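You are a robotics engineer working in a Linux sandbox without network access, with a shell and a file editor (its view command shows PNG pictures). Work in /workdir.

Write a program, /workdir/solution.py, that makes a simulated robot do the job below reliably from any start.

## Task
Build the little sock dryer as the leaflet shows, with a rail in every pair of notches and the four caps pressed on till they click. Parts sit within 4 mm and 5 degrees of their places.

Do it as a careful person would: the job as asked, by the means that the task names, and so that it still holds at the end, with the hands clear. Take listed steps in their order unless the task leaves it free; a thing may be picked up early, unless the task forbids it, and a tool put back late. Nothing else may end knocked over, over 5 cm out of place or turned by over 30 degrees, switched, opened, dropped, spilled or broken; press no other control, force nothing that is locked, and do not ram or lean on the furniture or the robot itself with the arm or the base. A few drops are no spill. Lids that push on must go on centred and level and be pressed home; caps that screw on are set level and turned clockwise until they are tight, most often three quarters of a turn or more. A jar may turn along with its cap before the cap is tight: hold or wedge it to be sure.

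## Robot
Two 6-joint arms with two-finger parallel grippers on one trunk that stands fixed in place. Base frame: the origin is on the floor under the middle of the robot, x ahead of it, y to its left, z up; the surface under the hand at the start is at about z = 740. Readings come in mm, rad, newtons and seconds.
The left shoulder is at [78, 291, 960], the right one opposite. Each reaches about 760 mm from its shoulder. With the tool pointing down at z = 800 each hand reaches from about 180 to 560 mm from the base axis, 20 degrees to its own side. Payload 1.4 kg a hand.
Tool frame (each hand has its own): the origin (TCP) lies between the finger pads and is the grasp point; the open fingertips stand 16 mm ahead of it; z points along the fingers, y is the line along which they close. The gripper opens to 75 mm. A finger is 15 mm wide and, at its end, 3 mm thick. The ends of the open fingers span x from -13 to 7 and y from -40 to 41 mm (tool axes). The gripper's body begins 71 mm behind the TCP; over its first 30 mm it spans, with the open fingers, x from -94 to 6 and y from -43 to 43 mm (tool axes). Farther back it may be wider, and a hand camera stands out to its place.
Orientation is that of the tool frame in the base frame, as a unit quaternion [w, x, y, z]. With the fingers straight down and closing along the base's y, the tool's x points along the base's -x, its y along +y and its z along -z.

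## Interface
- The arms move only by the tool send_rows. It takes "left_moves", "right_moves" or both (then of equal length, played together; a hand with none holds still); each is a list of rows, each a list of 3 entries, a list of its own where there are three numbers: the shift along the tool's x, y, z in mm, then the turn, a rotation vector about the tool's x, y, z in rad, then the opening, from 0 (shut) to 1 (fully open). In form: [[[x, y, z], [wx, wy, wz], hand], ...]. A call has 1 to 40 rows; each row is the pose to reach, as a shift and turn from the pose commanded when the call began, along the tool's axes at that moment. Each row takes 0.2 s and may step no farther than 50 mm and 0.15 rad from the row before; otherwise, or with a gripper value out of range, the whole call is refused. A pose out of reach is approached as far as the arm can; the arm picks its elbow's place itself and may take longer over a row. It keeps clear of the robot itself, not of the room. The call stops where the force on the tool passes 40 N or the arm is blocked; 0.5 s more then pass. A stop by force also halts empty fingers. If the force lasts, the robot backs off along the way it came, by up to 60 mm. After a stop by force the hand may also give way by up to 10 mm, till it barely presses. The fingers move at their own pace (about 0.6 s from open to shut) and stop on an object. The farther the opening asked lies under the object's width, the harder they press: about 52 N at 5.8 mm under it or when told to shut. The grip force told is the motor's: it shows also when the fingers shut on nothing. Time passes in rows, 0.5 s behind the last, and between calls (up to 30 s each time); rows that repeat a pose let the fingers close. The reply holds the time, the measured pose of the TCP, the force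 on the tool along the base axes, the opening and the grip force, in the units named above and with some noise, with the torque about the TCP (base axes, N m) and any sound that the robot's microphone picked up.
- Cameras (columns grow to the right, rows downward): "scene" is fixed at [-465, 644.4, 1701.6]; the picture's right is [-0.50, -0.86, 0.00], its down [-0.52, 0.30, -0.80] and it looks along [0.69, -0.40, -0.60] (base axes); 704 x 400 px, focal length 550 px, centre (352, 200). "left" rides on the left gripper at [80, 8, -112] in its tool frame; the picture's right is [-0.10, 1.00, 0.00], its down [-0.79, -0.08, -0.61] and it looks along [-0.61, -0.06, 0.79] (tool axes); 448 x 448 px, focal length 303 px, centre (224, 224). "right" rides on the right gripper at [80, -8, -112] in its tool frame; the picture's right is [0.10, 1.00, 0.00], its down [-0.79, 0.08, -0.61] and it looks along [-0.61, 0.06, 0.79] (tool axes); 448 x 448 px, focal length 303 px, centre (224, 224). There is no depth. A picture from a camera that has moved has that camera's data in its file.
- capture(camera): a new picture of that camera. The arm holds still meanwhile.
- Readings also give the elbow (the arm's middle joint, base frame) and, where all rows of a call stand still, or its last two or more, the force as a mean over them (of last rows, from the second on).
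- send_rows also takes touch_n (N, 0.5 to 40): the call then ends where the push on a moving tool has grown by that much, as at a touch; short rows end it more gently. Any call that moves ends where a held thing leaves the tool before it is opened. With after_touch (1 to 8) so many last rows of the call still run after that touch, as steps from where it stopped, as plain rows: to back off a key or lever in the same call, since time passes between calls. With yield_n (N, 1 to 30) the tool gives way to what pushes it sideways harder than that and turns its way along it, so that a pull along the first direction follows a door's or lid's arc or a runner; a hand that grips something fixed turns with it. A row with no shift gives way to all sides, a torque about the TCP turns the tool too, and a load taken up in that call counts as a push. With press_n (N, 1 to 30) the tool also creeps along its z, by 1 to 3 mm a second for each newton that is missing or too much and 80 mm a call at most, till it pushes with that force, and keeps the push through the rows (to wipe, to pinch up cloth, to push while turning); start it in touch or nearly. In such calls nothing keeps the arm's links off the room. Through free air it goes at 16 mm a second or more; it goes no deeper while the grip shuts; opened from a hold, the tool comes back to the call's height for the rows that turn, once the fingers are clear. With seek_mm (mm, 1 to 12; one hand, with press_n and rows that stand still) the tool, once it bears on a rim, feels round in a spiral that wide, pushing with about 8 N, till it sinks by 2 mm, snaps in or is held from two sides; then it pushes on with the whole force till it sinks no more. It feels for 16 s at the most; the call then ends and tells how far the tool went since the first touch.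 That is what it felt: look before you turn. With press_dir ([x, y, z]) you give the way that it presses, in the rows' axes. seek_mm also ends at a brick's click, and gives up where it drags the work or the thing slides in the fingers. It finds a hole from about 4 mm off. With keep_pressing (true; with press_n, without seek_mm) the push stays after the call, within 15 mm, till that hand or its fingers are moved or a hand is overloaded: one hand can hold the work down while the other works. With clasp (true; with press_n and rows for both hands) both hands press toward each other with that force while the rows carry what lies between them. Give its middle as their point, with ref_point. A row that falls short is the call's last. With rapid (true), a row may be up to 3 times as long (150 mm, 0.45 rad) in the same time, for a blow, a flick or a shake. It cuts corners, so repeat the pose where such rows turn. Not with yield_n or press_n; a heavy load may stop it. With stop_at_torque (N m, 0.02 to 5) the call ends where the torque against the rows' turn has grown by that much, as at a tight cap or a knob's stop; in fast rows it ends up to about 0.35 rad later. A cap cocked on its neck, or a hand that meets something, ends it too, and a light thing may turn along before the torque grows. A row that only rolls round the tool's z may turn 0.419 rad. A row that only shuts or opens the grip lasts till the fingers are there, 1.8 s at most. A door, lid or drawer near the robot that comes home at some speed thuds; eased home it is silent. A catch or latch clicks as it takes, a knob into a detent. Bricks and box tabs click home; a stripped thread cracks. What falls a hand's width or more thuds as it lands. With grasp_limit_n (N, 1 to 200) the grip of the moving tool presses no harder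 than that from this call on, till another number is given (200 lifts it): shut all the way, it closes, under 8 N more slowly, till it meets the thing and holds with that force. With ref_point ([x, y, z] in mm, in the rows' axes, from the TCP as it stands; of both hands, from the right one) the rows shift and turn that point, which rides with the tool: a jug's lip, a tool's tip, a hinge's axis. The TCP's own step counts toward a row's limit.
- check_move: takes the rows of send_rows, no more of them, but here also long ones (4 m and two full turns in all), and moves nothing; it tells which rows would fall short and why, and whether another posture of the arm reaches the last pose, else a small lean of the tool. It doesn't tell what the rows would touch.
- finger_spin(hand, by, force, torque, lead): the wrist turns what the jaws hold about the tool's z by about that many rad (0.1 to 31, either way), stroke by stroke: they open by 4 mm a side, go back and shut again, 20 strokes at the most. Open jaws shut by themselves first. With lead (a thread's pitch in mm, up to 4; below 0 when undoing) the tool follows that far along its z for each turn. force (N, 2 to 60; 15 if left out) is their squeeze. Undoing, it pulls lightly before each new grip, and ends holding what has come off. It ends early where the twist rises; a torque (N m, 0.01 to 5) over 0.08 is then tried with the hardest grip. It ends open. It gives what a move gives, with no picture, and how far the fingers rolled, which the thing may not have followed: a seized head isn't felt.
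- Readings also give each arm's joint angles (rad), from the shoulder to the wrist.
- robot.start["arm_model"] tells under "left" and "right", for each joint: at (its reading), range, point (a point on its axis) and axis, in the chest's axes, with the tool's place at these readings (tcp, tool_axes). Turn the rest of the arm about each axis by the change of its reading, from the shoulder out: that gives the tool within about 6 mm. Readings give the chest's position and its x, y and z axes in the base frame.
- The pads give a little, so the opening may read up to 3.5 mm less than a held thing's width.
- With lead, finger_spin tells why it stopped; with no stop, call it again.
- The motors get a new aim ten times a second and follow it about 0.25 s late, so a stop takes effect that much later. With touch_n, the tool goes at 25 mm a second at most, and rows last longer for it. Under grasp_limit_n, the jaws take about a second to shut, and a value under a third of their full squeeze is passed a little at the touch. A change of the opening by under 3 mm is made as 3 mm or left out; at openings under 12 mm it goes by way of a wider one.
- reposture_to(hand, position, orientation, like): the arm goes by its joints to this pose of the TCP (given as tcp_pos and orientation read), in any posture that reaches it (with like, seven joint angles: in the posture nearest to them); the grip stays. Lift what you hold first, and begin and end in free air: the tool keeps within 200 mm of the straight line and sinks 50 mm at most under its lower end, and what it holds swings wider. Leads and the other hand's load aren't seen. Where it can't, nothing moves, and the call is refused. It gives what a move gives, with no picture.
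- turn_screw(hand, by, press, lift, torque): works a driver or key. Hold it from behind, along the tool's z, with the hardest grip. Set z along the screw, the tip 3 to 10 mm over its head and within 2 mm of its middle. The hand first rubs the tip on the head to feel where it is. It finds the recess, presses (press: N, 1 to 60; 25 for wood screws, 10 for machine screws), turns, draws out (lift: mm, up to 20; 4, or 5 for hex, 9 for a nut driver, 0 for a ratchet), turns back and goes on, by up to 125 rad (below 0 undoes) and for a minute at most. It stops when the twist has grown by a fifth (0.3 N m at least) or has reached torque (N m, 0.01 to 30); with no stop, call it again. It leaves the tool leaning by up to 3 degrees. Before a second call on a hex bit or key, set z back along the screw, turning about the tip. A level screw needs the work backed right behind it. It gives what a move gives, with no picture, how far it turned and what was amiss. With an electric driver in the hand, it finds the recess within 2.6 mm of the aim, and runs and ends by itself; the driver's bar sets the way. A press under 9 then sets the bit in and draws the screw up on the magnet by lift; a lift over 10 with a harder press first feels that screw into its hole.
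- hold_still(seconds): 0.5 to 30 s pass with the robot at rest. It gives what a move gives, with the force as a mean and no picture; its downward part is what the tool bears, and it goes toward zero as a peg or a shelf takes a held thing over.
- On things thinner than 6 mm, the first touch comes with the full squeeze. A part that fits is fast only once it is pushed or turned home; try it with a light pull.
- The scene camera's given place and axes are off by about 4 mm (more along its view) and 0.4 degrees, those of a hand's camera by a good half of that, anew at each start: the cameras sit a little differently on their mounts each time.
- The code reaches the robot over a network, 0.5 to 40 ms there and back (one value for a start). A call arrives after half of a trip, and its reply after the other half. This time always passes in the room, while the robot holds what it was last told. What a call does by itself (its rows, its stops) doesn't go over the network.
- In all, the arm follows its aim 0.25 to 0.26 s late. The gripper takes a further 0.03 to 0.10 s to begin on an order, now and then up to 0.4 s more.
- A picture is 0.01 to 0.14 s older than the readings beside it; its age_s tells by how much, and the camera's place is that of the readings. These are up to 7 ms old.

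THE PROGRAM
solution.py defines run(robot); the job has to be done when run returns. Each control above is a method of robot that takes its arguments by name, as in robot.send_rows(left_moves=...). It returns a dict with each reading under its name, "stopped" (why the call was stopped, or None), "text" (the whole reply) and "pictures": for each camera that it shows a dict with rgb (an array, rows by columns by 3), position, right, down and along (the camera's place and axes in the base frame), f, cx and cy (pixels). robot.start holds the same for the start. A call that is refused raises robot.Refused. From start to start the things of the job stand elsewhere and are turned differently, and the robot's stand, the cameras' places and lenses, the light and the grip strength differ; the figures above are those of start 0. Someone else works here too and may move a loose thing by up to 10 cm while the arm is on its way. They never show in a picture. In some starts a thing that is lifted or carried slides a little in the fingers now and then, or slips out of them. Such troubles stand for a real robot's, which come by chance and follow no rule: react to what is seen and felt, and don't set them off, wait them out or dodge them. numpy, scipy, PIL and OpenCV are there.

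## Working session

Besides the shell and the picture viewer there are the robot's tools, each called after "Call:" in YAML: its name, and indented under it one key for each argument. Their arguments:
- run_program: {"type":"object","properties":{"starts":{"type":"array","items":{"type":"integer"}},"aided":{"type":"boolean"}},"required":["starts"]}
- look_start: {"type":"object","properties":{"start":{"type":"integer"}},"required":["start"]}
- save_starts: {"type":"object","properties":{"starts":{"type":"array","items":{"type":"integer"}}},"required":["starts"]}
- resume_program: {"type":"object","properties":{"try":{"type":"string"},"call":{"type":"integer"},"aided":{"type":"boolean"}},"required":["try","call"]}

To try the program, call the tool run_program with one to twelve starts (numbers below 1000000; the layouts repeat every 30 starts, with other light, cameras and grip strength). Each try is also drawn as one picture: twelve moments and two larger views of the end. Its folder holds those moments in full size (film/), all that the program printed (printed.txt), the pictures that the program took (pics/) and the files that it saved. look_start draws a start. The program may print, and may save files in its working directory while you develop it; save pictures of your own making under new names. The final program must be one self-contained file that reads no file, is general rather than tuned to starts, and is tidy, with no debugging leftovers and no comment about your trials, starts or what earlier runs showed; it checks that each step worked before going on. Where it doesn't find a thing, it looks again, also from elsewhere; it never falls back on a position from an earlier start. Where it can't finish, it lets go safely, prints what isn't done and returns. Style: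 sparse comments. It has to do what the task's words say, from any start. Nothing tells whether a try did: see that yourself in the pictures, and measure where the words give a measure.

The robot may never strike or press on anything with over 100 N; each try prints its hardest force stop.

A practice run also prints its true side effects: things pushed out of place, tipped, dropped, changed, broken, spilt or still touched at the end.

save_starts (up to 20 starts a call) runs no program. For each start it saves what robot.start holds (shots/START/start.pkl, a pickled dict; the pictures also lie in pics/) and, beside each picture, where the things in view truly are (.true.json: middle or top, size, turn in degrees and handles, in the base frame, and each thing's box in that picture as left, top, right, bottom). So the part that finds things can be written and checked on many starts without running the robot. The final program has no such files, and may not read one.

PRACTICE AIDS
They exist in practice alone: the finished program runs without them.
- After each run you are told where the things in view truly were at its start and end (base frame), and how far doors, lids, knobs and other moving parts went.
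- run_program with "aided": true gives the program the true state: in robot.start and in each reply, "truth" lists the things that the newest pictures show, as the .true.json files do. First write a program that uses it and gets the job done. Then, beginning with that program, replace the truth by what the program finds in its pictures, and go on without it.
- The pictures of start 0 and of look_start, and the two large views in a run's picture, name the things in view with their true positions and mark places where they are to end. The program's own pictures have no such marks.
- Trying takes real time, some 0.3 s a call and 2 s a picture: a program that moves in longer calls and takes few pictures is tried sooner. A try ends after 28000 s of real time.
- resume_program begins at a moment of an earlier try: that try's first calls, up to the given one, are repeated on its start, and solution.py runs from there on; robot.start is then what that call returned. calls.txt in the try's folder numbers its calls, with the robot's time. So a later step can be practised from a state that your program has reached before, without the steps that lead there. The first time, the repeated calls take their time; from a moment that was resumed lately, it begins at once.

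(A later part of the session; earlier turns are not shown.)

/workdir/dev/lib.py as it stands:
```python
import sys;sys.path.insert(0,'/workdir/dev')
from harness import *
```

```bash
cd /workdir; ls; wc -l src/* dev/*.py; cat solution.py
```

```text
dev
pics
runs
shots
solution.py
src
start0
v
   146 src/a_kin.py
   211 src/b_space.py
   197 src/c_shapes.py
   193 src/d_view.py
   265 src/e_arm.py
   206 src/f_world.py
   295 src/g_plan.py
   108 src/h_find.py
   295 src/i_work.py
   161 src/j_search.py
   113 src/k_build.py
    19 dev/bk.py
     8 dev/c1.py
    29 dev/c2.py
    19 dev/c3.py
    11 dev/c4.py
    21 dev/c5.py
    50 dev/c6.py
    34 dev/c7.py
    18 dev/c8.py
    19 dev/c9.py
    47 dev/cal0.py
    19 dev/cap1.py
    33 dev/cap2.py
    14 dev/crops.py
    10 dev/f1.py
    36 dev/f2.py
    22 dev/f3.py
    22 dev/fake.py
    31 dev/gen_cal.py
    85 dev/geo0.py
    66 dev/harness.py
    10 dev/k1.py
    13 dev/k2.py
    94 dev/kin0.py
    19 dev/lay.py
     2 dev/lib.py
    40 dev/models0.py
    22 dev/mont.py
     7 dev/ov.py
     2 dev/p1.py
    22 dev/p2.py
     8 dev/p3.py
    13 dev/plot.py
    10 dev/replay.py
    18 dev/s1.py
     6 dev/s2.py
    19 dev/seed.py
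     7 dev/sub.py
    22 dev/t1.py
    11 dev/top.py
  3148 total
exec(open('/workdir/dev/lib.py').read())
def run(robot):
    robot,n=begin(robot)
    try:
        B=Builder(robot);B.build();checkpoint(B,'END')
    except Exception: traceback.print_exc(file=G.out);traceback.print_exc()
```

```bash
cd /workdir; cat src/a_kin.py src/b_space.py src/c_shapes.py
```

```text
"""Builds the little sock dryer with two soft arms and their hand cameras. Units: mm, rad, N."""
import copy
from contextlib import contextmanager

import cv2
import numpy as np
from scipy.linalg import block_diag
from scipy.spatial.transform import Rotation

PI = np.pi
DEG = PI / 180
RNG = np.random.default_rng(1)
TABLE = 740.0


# ---------------------------------------------------------------- poses (4 x 4, stackable)

def shift(x=0.0, y=0.0, z=0.0):
    x, y, z = np.broadcast_arrays(x, y, z)
    m = np.zeros(x.shape + (4, 4)) + np.eye(4)
    m[..., 0, 3], m[..., 1, 3], m[..., 2, 3] = x, y, z
    return m


def shift_by(v):
    return shift(*np.moveaxis(np.asarray(v, float), -1, 0))


def rot(axis, angle):
    c, s = np.cos(angle), np.sin(angle)
    i, j = (axis + 1) % 3, (axis + 2) % 3
    m = np.zeros(np.shape(angle) + (4, 4)) + np.eye(4)
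    m[..., i, i], m[..., i, j], m[..., j, i], m[..., j, j] = c, -s, s, c
    return m


def inv(m):
    out = np.zeros(m.shape) + np.eye(4)
    out[..., :3, :3] = np.swapaxes(m[..., :3, :3], -1, -2)
    out[..., :3, 3] = -(out[..., :3, :3] @ m[..., :3, 3:])[..., 0]
    return out


def apply(m, points):
    points = np.asarray(points, float)
    if points.ndim == 1:
        return m[..., :3, :3] @ points + m[..., :3, 3]
    return points @ np.swapaxes(m[..., :3, :3], -1, -2) + m[..., None, :3, 3]


def twist(d):
    d = np.asarray(d, float)
    m = shift_by(d[..., :3])
    m[..., :3, :3] = Rotation.from_rotvec(d[..., 3:].reshape(-1, 3)).as_matrix().reshape(d.shape[:-1] + (3, 3))
    return m


def untwist(m):
    turn = Rotation.from_matrix(m[..., :3, :3].reshape(-1, 3, 3)).as_rotvec().reshape(m.shape[:-2] + (3,))
    return np.concatenate([m[..., :3, 3], turn], -1)


def between(start, end, count):
    step = untwist(inv(start) @ end)
    return start @ twist(np.linspace(0 * step, step, count + 1))


def adjoint(m):
    r = m[:3, :3]
    return np.block([[r, np.cross(m[:3, 3], r.T).T], [np.zeros((3, 3)), r]])


def norm(v):
    return np.linalg.norm(v, axis=-1)


def unit(v):
    return v / np.maximum(norm(v), 1e-9)[..., None]


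def heading(m):
    return np.arctan2(m[..., 1, 0], m[..., 0, 0])


def wrap(angle, period=2 * PI):
    return (angle + period / 2) % period - period / 2


# ---------------------------------------------------------------- arm kinematics

HANDS = ("left", "right")
OTHER = {"left": "right", "right": "left"}
SIDE = {"left": 1, "right": -1}
ROOT = {hand: np.array([60.0, 300.0 * SIDE[hand], 960.0]) for hand in HANDS}
LINKS = [shift(), shift(20), shift(z=264), shift(245, 0, 60), shift(z=-74), shift()]
AXES = [2, 1, 1, 1, 0, 2]
DOWN = rot(1, PI)
FLANGE = DOWN @ shift(44, 0, 166.3)
LOWEST = np.array([-2.5, -1.536, -1.536, -3.107, -1.536, -2.059])
HIGHEST = np.array([2.5, 2.059, 1.484, -0.035, 1.536, 2.059])
PARKED = {hand: np.array([0.45 * SIDE[hand], -0.45, 0.1, -0.3, 0, 0]) for hand in HANDS}


def frames(hand, q):
    """The six link frames and the tool frame."""
    frame, out = shift(*ROOT[hand]), []
    for j in range(6):
        frame = frame @ LINKS[j] @ rot(AXES[j], q[..., j])
        out.append(frame)
    return np.stack(out + [frame @ FLANGE], -3)


def fk(hand, q):
    return frames(hand, q)[..., 6, :, :]


def ik(hand, tool, margin=0.0):
    """Joint angles for tool poses; NaN where out of reach."""
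    wrist = tool @ inv(FLANGE)
    w = wrist[..., :3, 3] - ROOT[hand]
    yaw = np.arctan2(w[..., 1], w[..., 0])
    r = rot(2, -yaw) @ wrist
    pitch = wrap(np.arctan2(r[..., 0, 2], r[..., 2, 2]) + PI / 4) - PI / 4
    x = np.hypot(w[..., 0], w[..., 1]) - 20 + 74 * np.sin(pitch)
    z = w[..., 2] + 74 * np.cos(pitch)
    upper, fore = 264, np.hypot(245, 60)
    cos = (x * x + z * z - upper ** 2 - fore ** 2) / (2 * upper * fore)
    bend = np.arccos(np.clip(cos, -1, 1))
    shoulder = np.arctan2(x, z) - np.arctan2(fore * np.sin(bend), upper + fore * np.cos(bend))
    elbow = bend - np.arctan2(245, 60)
    q = np.stack([yaw, shoulder, elbow, pitch - shoulder - elbow,
                  np.arcsin(np.clip(-r[..., 1, 2], -1, 1)), np.arctan2(r[..., 1, 0], r[..., 1, 1])], -1)
    good = (np.abs(cos) < 1) & (bend > 4 * margin) & ((q > LOWEST + margin) & (q < HIGHEST - margin)).all(-1)
    return np.where(good[..., None], q, np.nan)


def jacobian(hand, q, point=None):
    f = frames(hand, q)
    axes = np.stack([f[..., j, :3, AXES[j]] for j in range(6)], -2)
    point = f[..., 6, :3, 3] if point is None else point
    lever = np.asarray(point)[..., None, :] - f[..., :6, :3, 3]
    return np.swapaxes(np.concatenate([np.cross(axes, lever), axes], -1), -1, -2)


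def reachable(q):
    return ~np.isnan(q).any(-1)
# ---------------------------------------------------------------- collisions and paths

def beads(start, end, radius, count):
    return np.c_[np.linspace(start, end, count), np.full(count, radius)]


class Cluster:
    """Balls (x, y, z, radius) that ride on one of the arm's frames."""

    def __init__(self, frame, *balls):
        self.frame = frame
        self.balls = np.vstack(balls).astype(float)
        self.points = np.c_[self.balls[:, :3], np.ones(len(self.balls))].T
        self.centre = (self.balls[:, :3].min(0) + self.balls[:, :3].max(0)) / 2
        self.radius = (norm(self.balls[:, :3] - self.centre) + self.balls[:, 3]).max()


# x, z and radius of the balls that fill one finger
FINGER = np.array([(4, 14, 2), (0, 14, 2), (-4, 14, 2), (4, 9, 2.3), (-2, 9, 2.3), (-8, 9, 2.3), (4, 3, 2.8), (-4, 3, 2.8),
                   (-12, 3, 2.8), (3, -5, 3.7), (-7, -5, 3.7), (-18, -5, 3.7), (2, -15, 5), (-11, -15, 5), (-24, -15, 5),
                   (0, -27, 7), (-17, -27, 7), (-35, -27, 7), (-2, -42, 9), (-21, -42, 9), (-40, -41, 9), (-56, -45, 8),
                   (-4, -59, 12), (-28, -59, 12), (-50, -59, 12), (-70, -58, 11), (-86, -61, 9)])


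def arm_clusters(hand):
    side = SIDE[hand]
    fingers = [Cluster(6, np.c_[FINGER[:, 0], s * FINGER[:, 2], FINGER[:, 1:]]) for s in (-1, 1)]
    body = Cluster(6, *[beads((-80, y, -84), (-8, y, -84), 19, 4) for y in (-29, 0, 29)])
    camera = Cluster(6, beads((-10, 0, -125), (70, 7 * side, -119), 7, 6), [84, 8 * side, -117, 19])
    wrist = Cluster(6, beads((-44, 0, -115), (-44, 0, -170), 31, 3))
    motors = Cluster(3, [0, 0, 0, 44], beads((45, 0, -30), (62, 0, -74), 38, 2))
    fore = Cluster(2, beads((60, 0, 55), (215, 0, 60), 36, 5), [0, 0, 0, 50])
    upper = Cluster(1, beads((0, 0, 50), (0, 0, 220), 42, 5))
    return fingers + [body, camera, wrist, motors, fore, upper]


def block(x0, x1, y0, y1, z0, z1, rounding=0.0):
    """A rounded box as (pose, half sizes of its core, rounding, whether it is round about its z)."""
    low, high = np.array([x0, y0, z0], float), np.array([x1, y1, z1], float)
    return shift_by((low + high) / 2), np.maximum((high - low) / 2 - rounding, 0), rounding, False


def stud(x, y, radius, z0, z1, rounding=0.5):
    return block(x - radius, x + radius, y - radius, y + radius, z0, z1, rounding)[:3] + (True,)


def moved(pose, blocks):
    return [(pose @ b[0],) + b[1:] for b in blocks]


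def arm_blocks(hand, q, gap, extra=()):
    f = frames(hand, q)
    camera = 8 * SIDE[hand]
    out = moved(f[1], [block(-42, 42, -42, 42, -42, 306, 42)]) + moved(f[2], [block(-45, 285, -40, 40, -20, 100, 36)])
    out += moved(f[3], [block(-35, 95, -40, 40, -110, 38, 33)])
    out += moved(f[6], [block(-75, -13, -31, 31, -200, -90, 30), block(-96, 8, -45, 45, -102, -66, 5),
                        block(-10, 103, camera - 19, camera + 19, -136, -98, 18)])
    for x0, z0, z1, thick in ((-13, 0, 16, 5), (-28, -15, 0, 9), (-55, -38, -15, 16), (-94, -66, -38, 24)):
        out += moved(f[6], [block(x0, 7, y, y + thick, z0, z1, 2) for y in (gap / 2, -gap / 2 - thick)])
    return out + moved(f[6], extra)


ROBOT_BLOCKS = [block(-110, 166, -470, 470, 700, 876, 5), block(-110, -20, -45, 45, 800, 1800, 45)]
ROBOT_BLOCKS += [block(10, 110, y - 50, y + 50, 800, 1010, 50) for y in (-300, 300)]


class Space:
    """Clearance of one arm, and of what it holds, from a set of rounded boxes."""

    def __init__(self, hand, blocks, gap=75.0, load=None, horizon=40.0):
        self.hand, self.gap, self.load, self.horizon = hand, gap, load, horizon
        self.clusters = arm_clusters(hand)
        poses, self.half, self.rounding, self.round = map(np.array, zip(*ROBOT_BLOCKS, *blocks))
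        self.local, self.centres = inv(poses), poses[:, :3, 3]
        self.extent = (np.abs(poses[:, :3, :3]) @ self.half[..., None])[..., 0] + self.rounding[:, None]

    def distance(self, cluster, poses, first=0):
        if len(poses) > 500:
            return np.concatenate([self.distance(cluster, half, first) for half in np.array_split(poses, 2)])
        out = np.full(len(poses), self.horizon)
        if not len(poses):
            return out
        centres, reach = apply(poses, cluster.centre), cluster.radius + self.horizon
        apart = np.maximum(centres.min(0) - self.centres, self.centres - centres.max(0)) - self.extent
        near = first + np.flatnonzero(norm(np.maximum(apart[first:], 0)) < reach)
        beyond = np.maximum(np.abs(centres - self.centres[near, None]) - self.extent[near, None], 0)
        b, n = np.nonzero(np.einsum("bnk,bnk->bn", beyond, beyond) < reach ** 2)
        b = near[b]
        x, y, z = np.moveaxis(np.abs(self.local[b, :3] @ poses[n] @ cluster.points), 1, 0)
        half, turned = self.half[b].T[..., None], self.round[b, None]
        x, y, z = np.where(turned, np.hypot(x, y), x) - half[0], np.where(turned, 0, y) - half[1], z - half[2]
        d = np.sqrt(np.maximum(x, 0) ** 2 + np.maximum(y, 0) ** 2 + np.maximum(z, 0) ** 2)
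        d += np.minimum(np.maximum(np.maximum(x, y), z), 0) - cluster.balls[:, 3]
        np.minimum.at(out, n, d.min(1) - self.rounding[b])
        return out

    def finger_distance(self, tools, gap, first=0):
        return np.minimum(*[self.distance(c, tools @ shift(y=s * gap / 2), first) for c, s in zip(self.clusters, (-1, 1))])

    def clearances(self, q, gap=None):
        """Per configuration: the fingers', the rest of the arm's, and the load's clearance."""
        f = frames(self.hand, np.atleast_2d(q))
        fingers = self.finger_distance(f[:, 6], self.gap if gap is None else gap)
        rest = np.min([self.distance(c, f[:, c.frame], len(ROBOT_BLOCKS) * (c.frame < 3)) for c in self.clusters[2:]], 0)
        load = np.full(len(f), self.horizon)
        if self.load is not None:
            load = self.distance(self.load, f[:, 6])
            points = apply(f[:, 6], self.load.balls[::3, :3])
            for c in self.clusters[-3:]:
                apart = norm(points[:, :, None] - apply(f[:, c.frame], c.balls[:, :3])[:, None]) - c.balls[:, 3]
                load = np.minimum(load, apart.min((1, 2)) - 10)
        return np.stack([fingers, rest, load], -1)

    def clearance(self, q):
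        return self.clearances(q).min(-1)

    @staticmethod
    def stride(a, b):
        return np.abs(b - a) @ np.array([550, 550, 480, 330, 280, 170.0])

    def free(self, a, b, need):
        n = int(self.stride(a, b) / 22) + 2
        return (self.clearance(np.linspace(a, b, n)) >= need).all()

    def paced(self, path):
        """Rows along a path: short where it is narrow and at the end."""
        along = np.r_[0, np.cumsum([self.stride(a, b) + 1e-6 for a, b in zip(path, path[1:])])]
        def at(s):
            return np.stack([np.interp(s, along, joint) for joint in np.transpose(path)], -1)
        fine = np.linspace(0, along[-1], int(along[-1] / 10) + 2)
        pace = np.clip(2 * self.clearance(at(fine)) - 10, 12, 70)
        pace[-1] = 6
        pace = (pace + 0.4 * np.abs(fine - fine[:, None])).min(1)
        rows = [0.0]
        while rows[-1] < along[-1]:
            rows.append(rows[-1] + np.interp(rows[-1], fine, pace))
        return at(rows[1:])

    def escape(self, q, need):
        """A short way from q to where the clearance is at least need, without getting closer to anything."""
        have = np.minimum(self.clearances(q)[0], need)
        if have.min() >= need:
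            return [q]
        tool = fk(self.hand, q)
        ways = unit(np.vstack([[0, 0, 1], -tool[:3, 2], [0, 0, 1] - tool[:3, 2], RNG.normal(size=(30, 3)) + [0, 0, 0.7]]))
        steps = np.arange(1, 21) * 7.0
        best, best_score = [q], have.min() - 20
        for way in ways:
            line = ik(self.hand, shift_by(steps[:, None] * way) @ tool, 0.02)
            line = line[:np.argmin(np.r_[reachable(line), False])]
            if len(line):
                d = self.clearances(line)
                count = np.argmin(np.r_[(d >= np.minimum(have - 0.7, 8)).all(1), False])
                score = np.minimum(d[:count].min(1), need) - steps[:count] / 50
                if count and score.max() > best_score:
                    best, best_score = [q] + list(line[:score.argmax() + 1]), score.max()
            if best_score > need - 1.5:
                break
        return best

    def path(self, start, goal, need=22.0):
        """Joint waypoints from start to goal, or None."""
        out, back = self.escape(start, need), self.escape(goal, need)[::-1]
        least = min(need, self.clearance(out[-1])[0], self.clearance(back[0])[0]) - 1
        if self.free(start, goal, min(need, self.clearance([start, goal]).min() - 0.5)) and len(out + back) < 6:
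            return [start, goal]
        for wanted in (least, min(least, 12)):
            middle = self.connect(out[-1], back[0], wanted)
            if middle:
                return out + middle[1:-1] + back
        return None

    def connect(self, start, goal, need):
        if self.free(start, goal, need):
            return [start, goal]
        trees = [([start], [-1]), ([goal], [-1])]
        for turn in range(500):
            centre = start + RNG.random() * (goal - start) + np.array([0, -0.35, -0.15, 0, 0, 0])
            aim = np.clip(centre + RNG.normal(size=6) * min(0.2 + turn / 150, 0.8), LOWEST + 0.08, HIGHEST - 0.08)
            for k in (turn % 2, 1 - turn % 2):
                nodes, parents = trees[k]
                near = int(np.argmin(self.stride(np.array(nodes), aim)))
                line = np.linspace(nodes[near], aim, int(self.stride(nodes[near], aim) / 22) + 2)
                count = np.argmin(np.r_[self.clearance(line) >= need, False])
                if count < min(3, len(line)):
                    break
                aim = line[count - 1]
                nodes.append(aim)
                parents.append(near)
                if k != turn % 2 and count == len(line):
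                    return self.shorten(self.branch(*trees[0])[::-1] + self.branch(*trees[1])[1:], need)
        return None

    @staticmethod
    def branch(nodes, parents):
        out, k = [], len(nodes) - 1
        while k >= 0:
            out.append(nodes[k])
            k = parents[k]
        return out

    def shorten(self, path, need):
        for _ in range(25):
            if len(path) < 3:
                break
            i, j = np.sort(RNG.choice(len(path) - 1, 2, replace=False))
            a, b = (path[k] + RNG.choice([end, RNG.random()]) * (path[k + 1] - path[k]) for k, end in ((i, 0), (j, 1)))
            if self.free(a, b, need):
                path = path[:i + 1] + [a, b] + path[j + 1:]
                path = [p for k, p in enumerate(path) if k == 0 or np.abs(p - path[k - 1]).max() > 1e-6]
        return path
# ---------------------------------------------------------------- shapes of the things

BLUE, WHITE, WOOD, DARK = range(4)
ALONG_X = (2, 0, 1)


class Solid:
    """A convex body lofted through rings of equally many points."""

    def __init__(self, rings, colour):
        v = np.array(rings, float)
        w = np.roll(v, -1, 1)
        middle = v.mean((0, 1))
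        sides = unit(np.cross(w[1:] - v[:-1], v[1:] - w[:-1]))
        sides *= np.sign(((v[:-1] - middle) * sides).sum(-1, keepdims=True))
        ends = [unit(np.cross(v[i] - v[i].mean(0), w[i] - v[i].mean(0)).sum(0)) for i in (0, -1)]
        ends = [np.tile(e * np.sign((v[i, 0] - middle) @ e), (1, v.shape[1], 1)) for e, i in zip(ends, (0, -1))]
        faces = np.concatenate([ends[0], sides, ends[1]])
        pairs = ((v, v[:-1]), (w, v[1:]), (faces[:-1], sides), (faces[1:], np.roll(sides, 1, 1)))
        self.edges = np.stack([np.concatenate(pair).reshape(-1, 3) for pair in pairs])
        self.colour = colour
        self.corners = v.reshape(-1, 3)
        self.normals = np.vstack([ends[0][0, :1], sides.reshape(-1, 3), ends[1][0, :1]])
        self.offsets = (self.normals @ self.corners.T).max(1)


def ring(radius, z, centre=(0, 0), count=24):
    t = np.arange(count) * 2 * PI / count
    radius = radius * 2 / (1 + np.cos(PI / count))
    return np.c_[centre[0] + radius * np.cos(t), centre[1] + radius * np.sin(t), np.full(count, z)]


def lathe(profile, colour, centre=(0, 0), axes=(0, 1, 2), count=24):
    return Solid([ring(r, z, centre, count)[:, axes] for r, z in profile], colour)


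def box(x0, x1, y0, y1, z0, z1, colour):
    return Solid([[(x0, y0, z), (x1, y0, z), (x1, y1, z), (x0, y1, z)] for z in (z0, z1)], colour)


def pillow(x, y, half_x, half_y, z0, z1, r, colour):
    def layer(q, z):
        return [(x + sx * (half_x - r) + q * np.cos(t), y + sy * (half_y - r) + q * np.sin(t), z)
                for k, (sx, sy) in enumerate(((1, 1), (-1, 1), (-1, -1), (1, -1))) for t in PI / 2 * (k + np.arange(4) / 3)]
    steps = np.arange(4) * PI / 6.5
    return Solid([layer(r * np.cos(t), z0 + r - r * np.sin(t)) for t in steps[::-1]]
                 + [layer(r * np.cos(t), z1 - r + r * np.sin(t)) for t in steps], colour)


class Shape:
    """Solids to see and to hide things, with points along their edges; blocks and balls to collide."""

    def __init__(self, solids, rims=(), blocks=(), balls=None, spacing=3.0):
        self.solids, self.blocks, self.balls = solids, list(blocks), balls
        self.corners = np.vstack([s.corners for s in solids])
        self.starts = np.cumsum([0] + [len(s.corners) for s in solids[:-1]])
        self.middle = (self.corners.min(0) + self.corners.max(0)) / 2
        self.size = norm(self.corners - self.middle).max()
        if not spacing:
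            return
        edges = [s.edges for s in solids]
        for radius, z, centre, up in rims:
            v = ring(radius, z, centre)
            edges.append(np.stack([v, np.roll(v, -1, 0), 0 * v + (0, 0, up), 0 * v + (0, 0, up)]))
        owner = np.concatenate([np.full(e.shape[1], k) for k, e in enumerate(edges)])
        a, b, normal_a, normal_b = np.concatenate(edges, 1)
        counts = np.ceil(norm(b - a) / spacing - 1e-6).astype(int)
        edge = np.repeat(np.arange(len(a)), counts)
        points = a[edge] + np.concatenate([(np.arange(n) + 0.5) / max(n, 1) for n in counts])[:, None] * (b - a)[edge]
        keep = np.ones(len(edge), bool)
        for k, s in enumerate(solids):
            keep &= ((points @ s.normals.T - s.offsets).max(1) > 0.05) | (owner[edge] == k) | (owner[edge] >= len(solids))
        edge = edge[keep]
        self.points, self.steps = points[keep], (b - a)[edge] / counts[edge, None]
        self.normal_a, self.normal_b = normal_a[edge], normal_b[edge]
        self.colour = np.array([s.colour for s in solids] + [BLUE] * len(rims))[owner[edge]]
        self.crease = ((self.normal_a * self.normal_b).sum(1) < 0.5) | (owner[edge] >= len(solids))


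FOOT_X, SOCKET_Y = 130.0, 29.0
SOCKET_TOP, SOCKET_FLOOR = 39.9, 8.0
UPRIGHT_LENGTH = 251.0
SHOULDER = {"wide": 115.0, "narrow": 215.0}
ARM_HALF = {"wide": 109.0, "narrow": 74.0}
NOTCHES = {"wide": (-95, -60, 0, 60, 95), "narrow": (-60, 0, 60)}
ARM_HEIGHT, NOTCH_FLOOR = 26.0, 13.2
CAP_HEIGHT, CAP_RADIUS, CAP_DEPTH = 19.0, 8.4, 9.0
BOARD_TOP, BOARD_UPRIGHTS, BOARD_ARMS = 11.0, (-105, -35, 35, 105), {"wide": (152, 195), "narrow": (66, 109)}
TRAY_RAILS, TRAY_RAIL_Z = 30.0 * np.arange(8) - 105, 31.0


def base_shape():
    solids = [lathe([(5.9, -FOOT_X), (5.9, FOOT_X)], WHITE, (0, 9.1), ALONG_X)]
    rims, blocks, balls = [], [block(-FOOT_X, FOOT_X, -6, 6, 2.7, 14.7, 6)], [beads((-110, 0, 9), (110, 0, 9), 6, 12)]
    for x in (-FOOT_X, FOOT_X):
        solids += [pillow(x, 0, 18.95, 99.9, 1.2, 8.2, 2.5, BLUE), pillow(x, 0, 15, 16.6, 5, 24, 3.5, BLUE)]
        blocks += [block(x - 19, x + 19, -100, 100, 0, 20, 2), block(x - 15, x + 15, -17, 17, 0, 24, 2)]
        balls += [beads((x + s, -90, 10), (x + s, 90, 10), 10, 12) for s in (-9, 9)]
        for s in (-1, 1):
            solids += [pillow(x, s * 70.5, 17.3, 26.6, 5, 19.8, 5.5, BLUE),
                       lathe([(12.35, 7), (12.35, SOCKET_TOP)], BLUE, (x, s * SOCKET_Y))]
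            rims.append((9.8, SOCKET_TOP, (x, s * SOCKET_Y), 1))
            blocks.append(stud(x, s * SOCKET_Y, 12.5, 0, 40))
    return Shape(solids, rims, blocks, np.vstack(balls))


def upright_shape():
    low, high, top = SHOULDER["wide"], SHOULDER["narrow"], UPRIGHT_LENGTH
    solids = [lathe([(7, 0), (8, 1), (8, low)], WHITE), lathe([(6.55, low - 1), (6.55, high)], WHITE),
              lathe([(5.05, high - 1), (5.05, top - 1.5), (3.55, top)], WHITE)]
    sections = ((8, 0, low), (6.5, low, high), (5, high, top))
    blocks = [stud(0, 0, r, z0, z1) for r, z0, z1 in sections]
    balls = [beads((0, 0, z0 + r), (0, 0, z1 - r), r, int((z1 - z0) / 9)) for r, z0, z1 in sections]
    return Shape(solids, (), blocks, np.vstack(balls))


def arm_shape(kind):
    half, notches, top = ARM_HALF[kind], list(NOTCHES[kind]), ARM_HEIGHT
    solids, rims = [box(-half, half, -5.9, 5.9, 0, NOTCH_FLOOR, BLUE)], []
    blocks = [block(-half, half, -6, 6, 0, NOTCH_FLOOR, 1)]
    for a, b in zip([None] + notches, notches + [None]):
        outline = [(-half, top), (-half, NOTCH_FLOOR)] if a is None else [(a + 6.8, top), (a + 4.42, 21.5), (a + 4.42, NOTCH_FLOOR)]
        outline += [(half, NOTCH_FLOOR), (half, top)] if b is None else [(b - 4.42, NOTCH_FLOOR), (b - 4.42, 21.5), (b - 6.8, top)]
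        solids.append(Solid([[(x, y, z) for x, z in outline] for y in (-5.9, 5.9)], BLUE))
        blocks.append(block(outline[1][0], outline[-2][0], -6, 6, 0, top, 1))
    balls = [beads((6 - half, 0, z), (half - 6, 0, z), 6, int(half / 5)) for z in (6, 20)]
    for x in (-SOCKET_Y, SOCKET_Y):
        solids.append(lathe([(11.35, 0), (11.35, top)], BLUE, (x, 0)))
        rims.append((6.6 if kind == "wide" else 5.1, top, (x, 0), 1))
        blocks.append(stud(x, 0, 11.5, 0, top))
        balls.append([(x, 0, 13, 12)])
    return Shape(solids, rims, blocks, np.vstack(balls), 2.5)


def rail_shape():
    solids = [lathe([(3.95, -145), (3.95, 145)], WHITE, axes=ALONG_X)]
    solids += [lathe([(4.1, s * 138.6), (6.3, s * 141), (6.3, s * 148.8), (4.1, s * 150.8)], BLUE, axes=ALONG_X) for s in (-1, 1)]
    blocks = [block(-145, 145, -4, 4, -4, 4, 4), block(138, 151, -6.5, 6.5, -6.5, 6.5, 5), block(-151, -138, -6.5, 6.5, -6.5, 6.5, 5)]
    return Shape(solids, (), blocks, np.vstack([beads((-135, 0, 0), (135, 0, 0), 4, 34), beads((-145, 0, 0), (145, 0, 0), 6.5, 2)]), 4.0)


def cap_shape():
    solid = lathe([(8.1, 0), (CAP_RADIUS, 9), (CAP_RADIUS, 15.7), (5.4, CAP_HEIGHT)], BLUE)
    return Shape([solid], [(6.3, 0, (0, 0), -1)], [stud(0, 0, CAP_RADIUS, 0, CAP_HEIGHT)], beads((0, 0, 8.4), (0, 0, 10.6), 8.4, 2), 1.5)


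def border(x0, x1, y0, y1):
    corners = [(x0 + 6, y0 + 6, 10), (x1 - 6, y0 + 6, 10), (x1 - 6, y1 - 6, 10), (x0 + 6, y1 - 6, 10)]
    return np.vstack([beads(a, b, 6, 11)[1:-1] for a, b in zip(corners, corners[1:] + corners[:1])])


def board_shape():
    solids = [box(-160, 160, -30, 220, 2.7, 10.4, WOOD)]
    blocks = [block(-160, 160, -30, 220, -20, BOARD_TOP)]
    for x in BOARD_UPRIGHTS:
        solids.append(lathe([(12.35, 10), (12.35, 47)], WOOD, (x, 0)))
        blocks.append(stud(x, 0, 12.5, 0, 47))
    for y in (66, 109, 152, 195):
        solids.append(lathe([(3.4, 10), (3.4, 18.7)], WOOD, (-135, y), count=12))
        blocks += [stud(x, y, 3.5, 0, 19) for x in (-135, -SOCKET_Y, SOCKET_Y)]
    return Shape(solids, (), blocks, border(-160, 160, -30, 220), 4.0)


def tray_shape():
    blocks = [block(-160, 160, -125, 125, -20, 10.5)] + [block(x - 5, x + 5, -122, 122, 0, 26.5) for x in (-131, 131)]
    blocks += [block(x - 5, x + 5, y - 10, y + 10, 0, 38, 1) for x in (-131, 131) for y in 30.0 * np.arange(9) - 120]
    return Shape([box(-159.8, 159.8, -124.7, 124.7, 2.7, 10.4, WOOD)], (), blocks, border(-160, 160, -125, 125), 5.0)


def hand_shape(gap):
    """What hides things from a hand's camera: fingers and body, a little enlarged."""
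    levels = ((17.5, -7, 7.5, 4.5), (6, -14, 7.5, 6), (-15, -31, 8, 11.5), (-38, -56, 9, 17.5), (-55, -95, 9, 23), (-68, -95, 9, 25))
    solids = [box(-96, 7, -70, 70, -102, -62, DARK)]
    for s in (-1, 1):
        inner = s * (gap / 2 - 0.5)
        rings = [[(x0, inner, z), (x1, inner, z), (x1, inner + s * t, z), (x0, inner + s * t, z)] for z, x0, x1, t in levels]
        solids += [Solid(pair, DARK) for pair in zip(rings, rings[1:])]
    return Shape(solids, spacing=0)


def fingertips_shape():
    levels = ((16, -2.7, 5.7, 2.9), (13.3, -7, 7, 2.3), (4, -15, 7, 3.6))
    rings = np.array([[(x0, 37.5, z), (x1, 37.5, z), (x1, 37.5 + t, z), (x0, 37.5 + t, z)] for z, x0, x1, t in levels])
    return Shape([Solid(rings * (1, s, 1), DARK) for s in (-1, 1)], spacing=1.0)


def block_shape(blocks):
    solids = []
    for m, half, rounding, _ in blocks:
        x, y, z = half + rounding
        solids.append(Solid([apply(m, [(-x, -y, h), (x, -y, h), (x, y, h), (-x, y, h)]) for h in (-z, z)], DARK))
    return Shape(solids, spacing=0)


SHAPES = {"base": base_shape(), "upright": upright_shape(), "wide": arm_shape("wide"), "narrow": arm_shape("narrow"),
          "rail": rail_shape(), "cap": cap_shape(), "board": board_shape(), "tray": tray_shape(),
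          "fingertips": fingertips_shape()}
```

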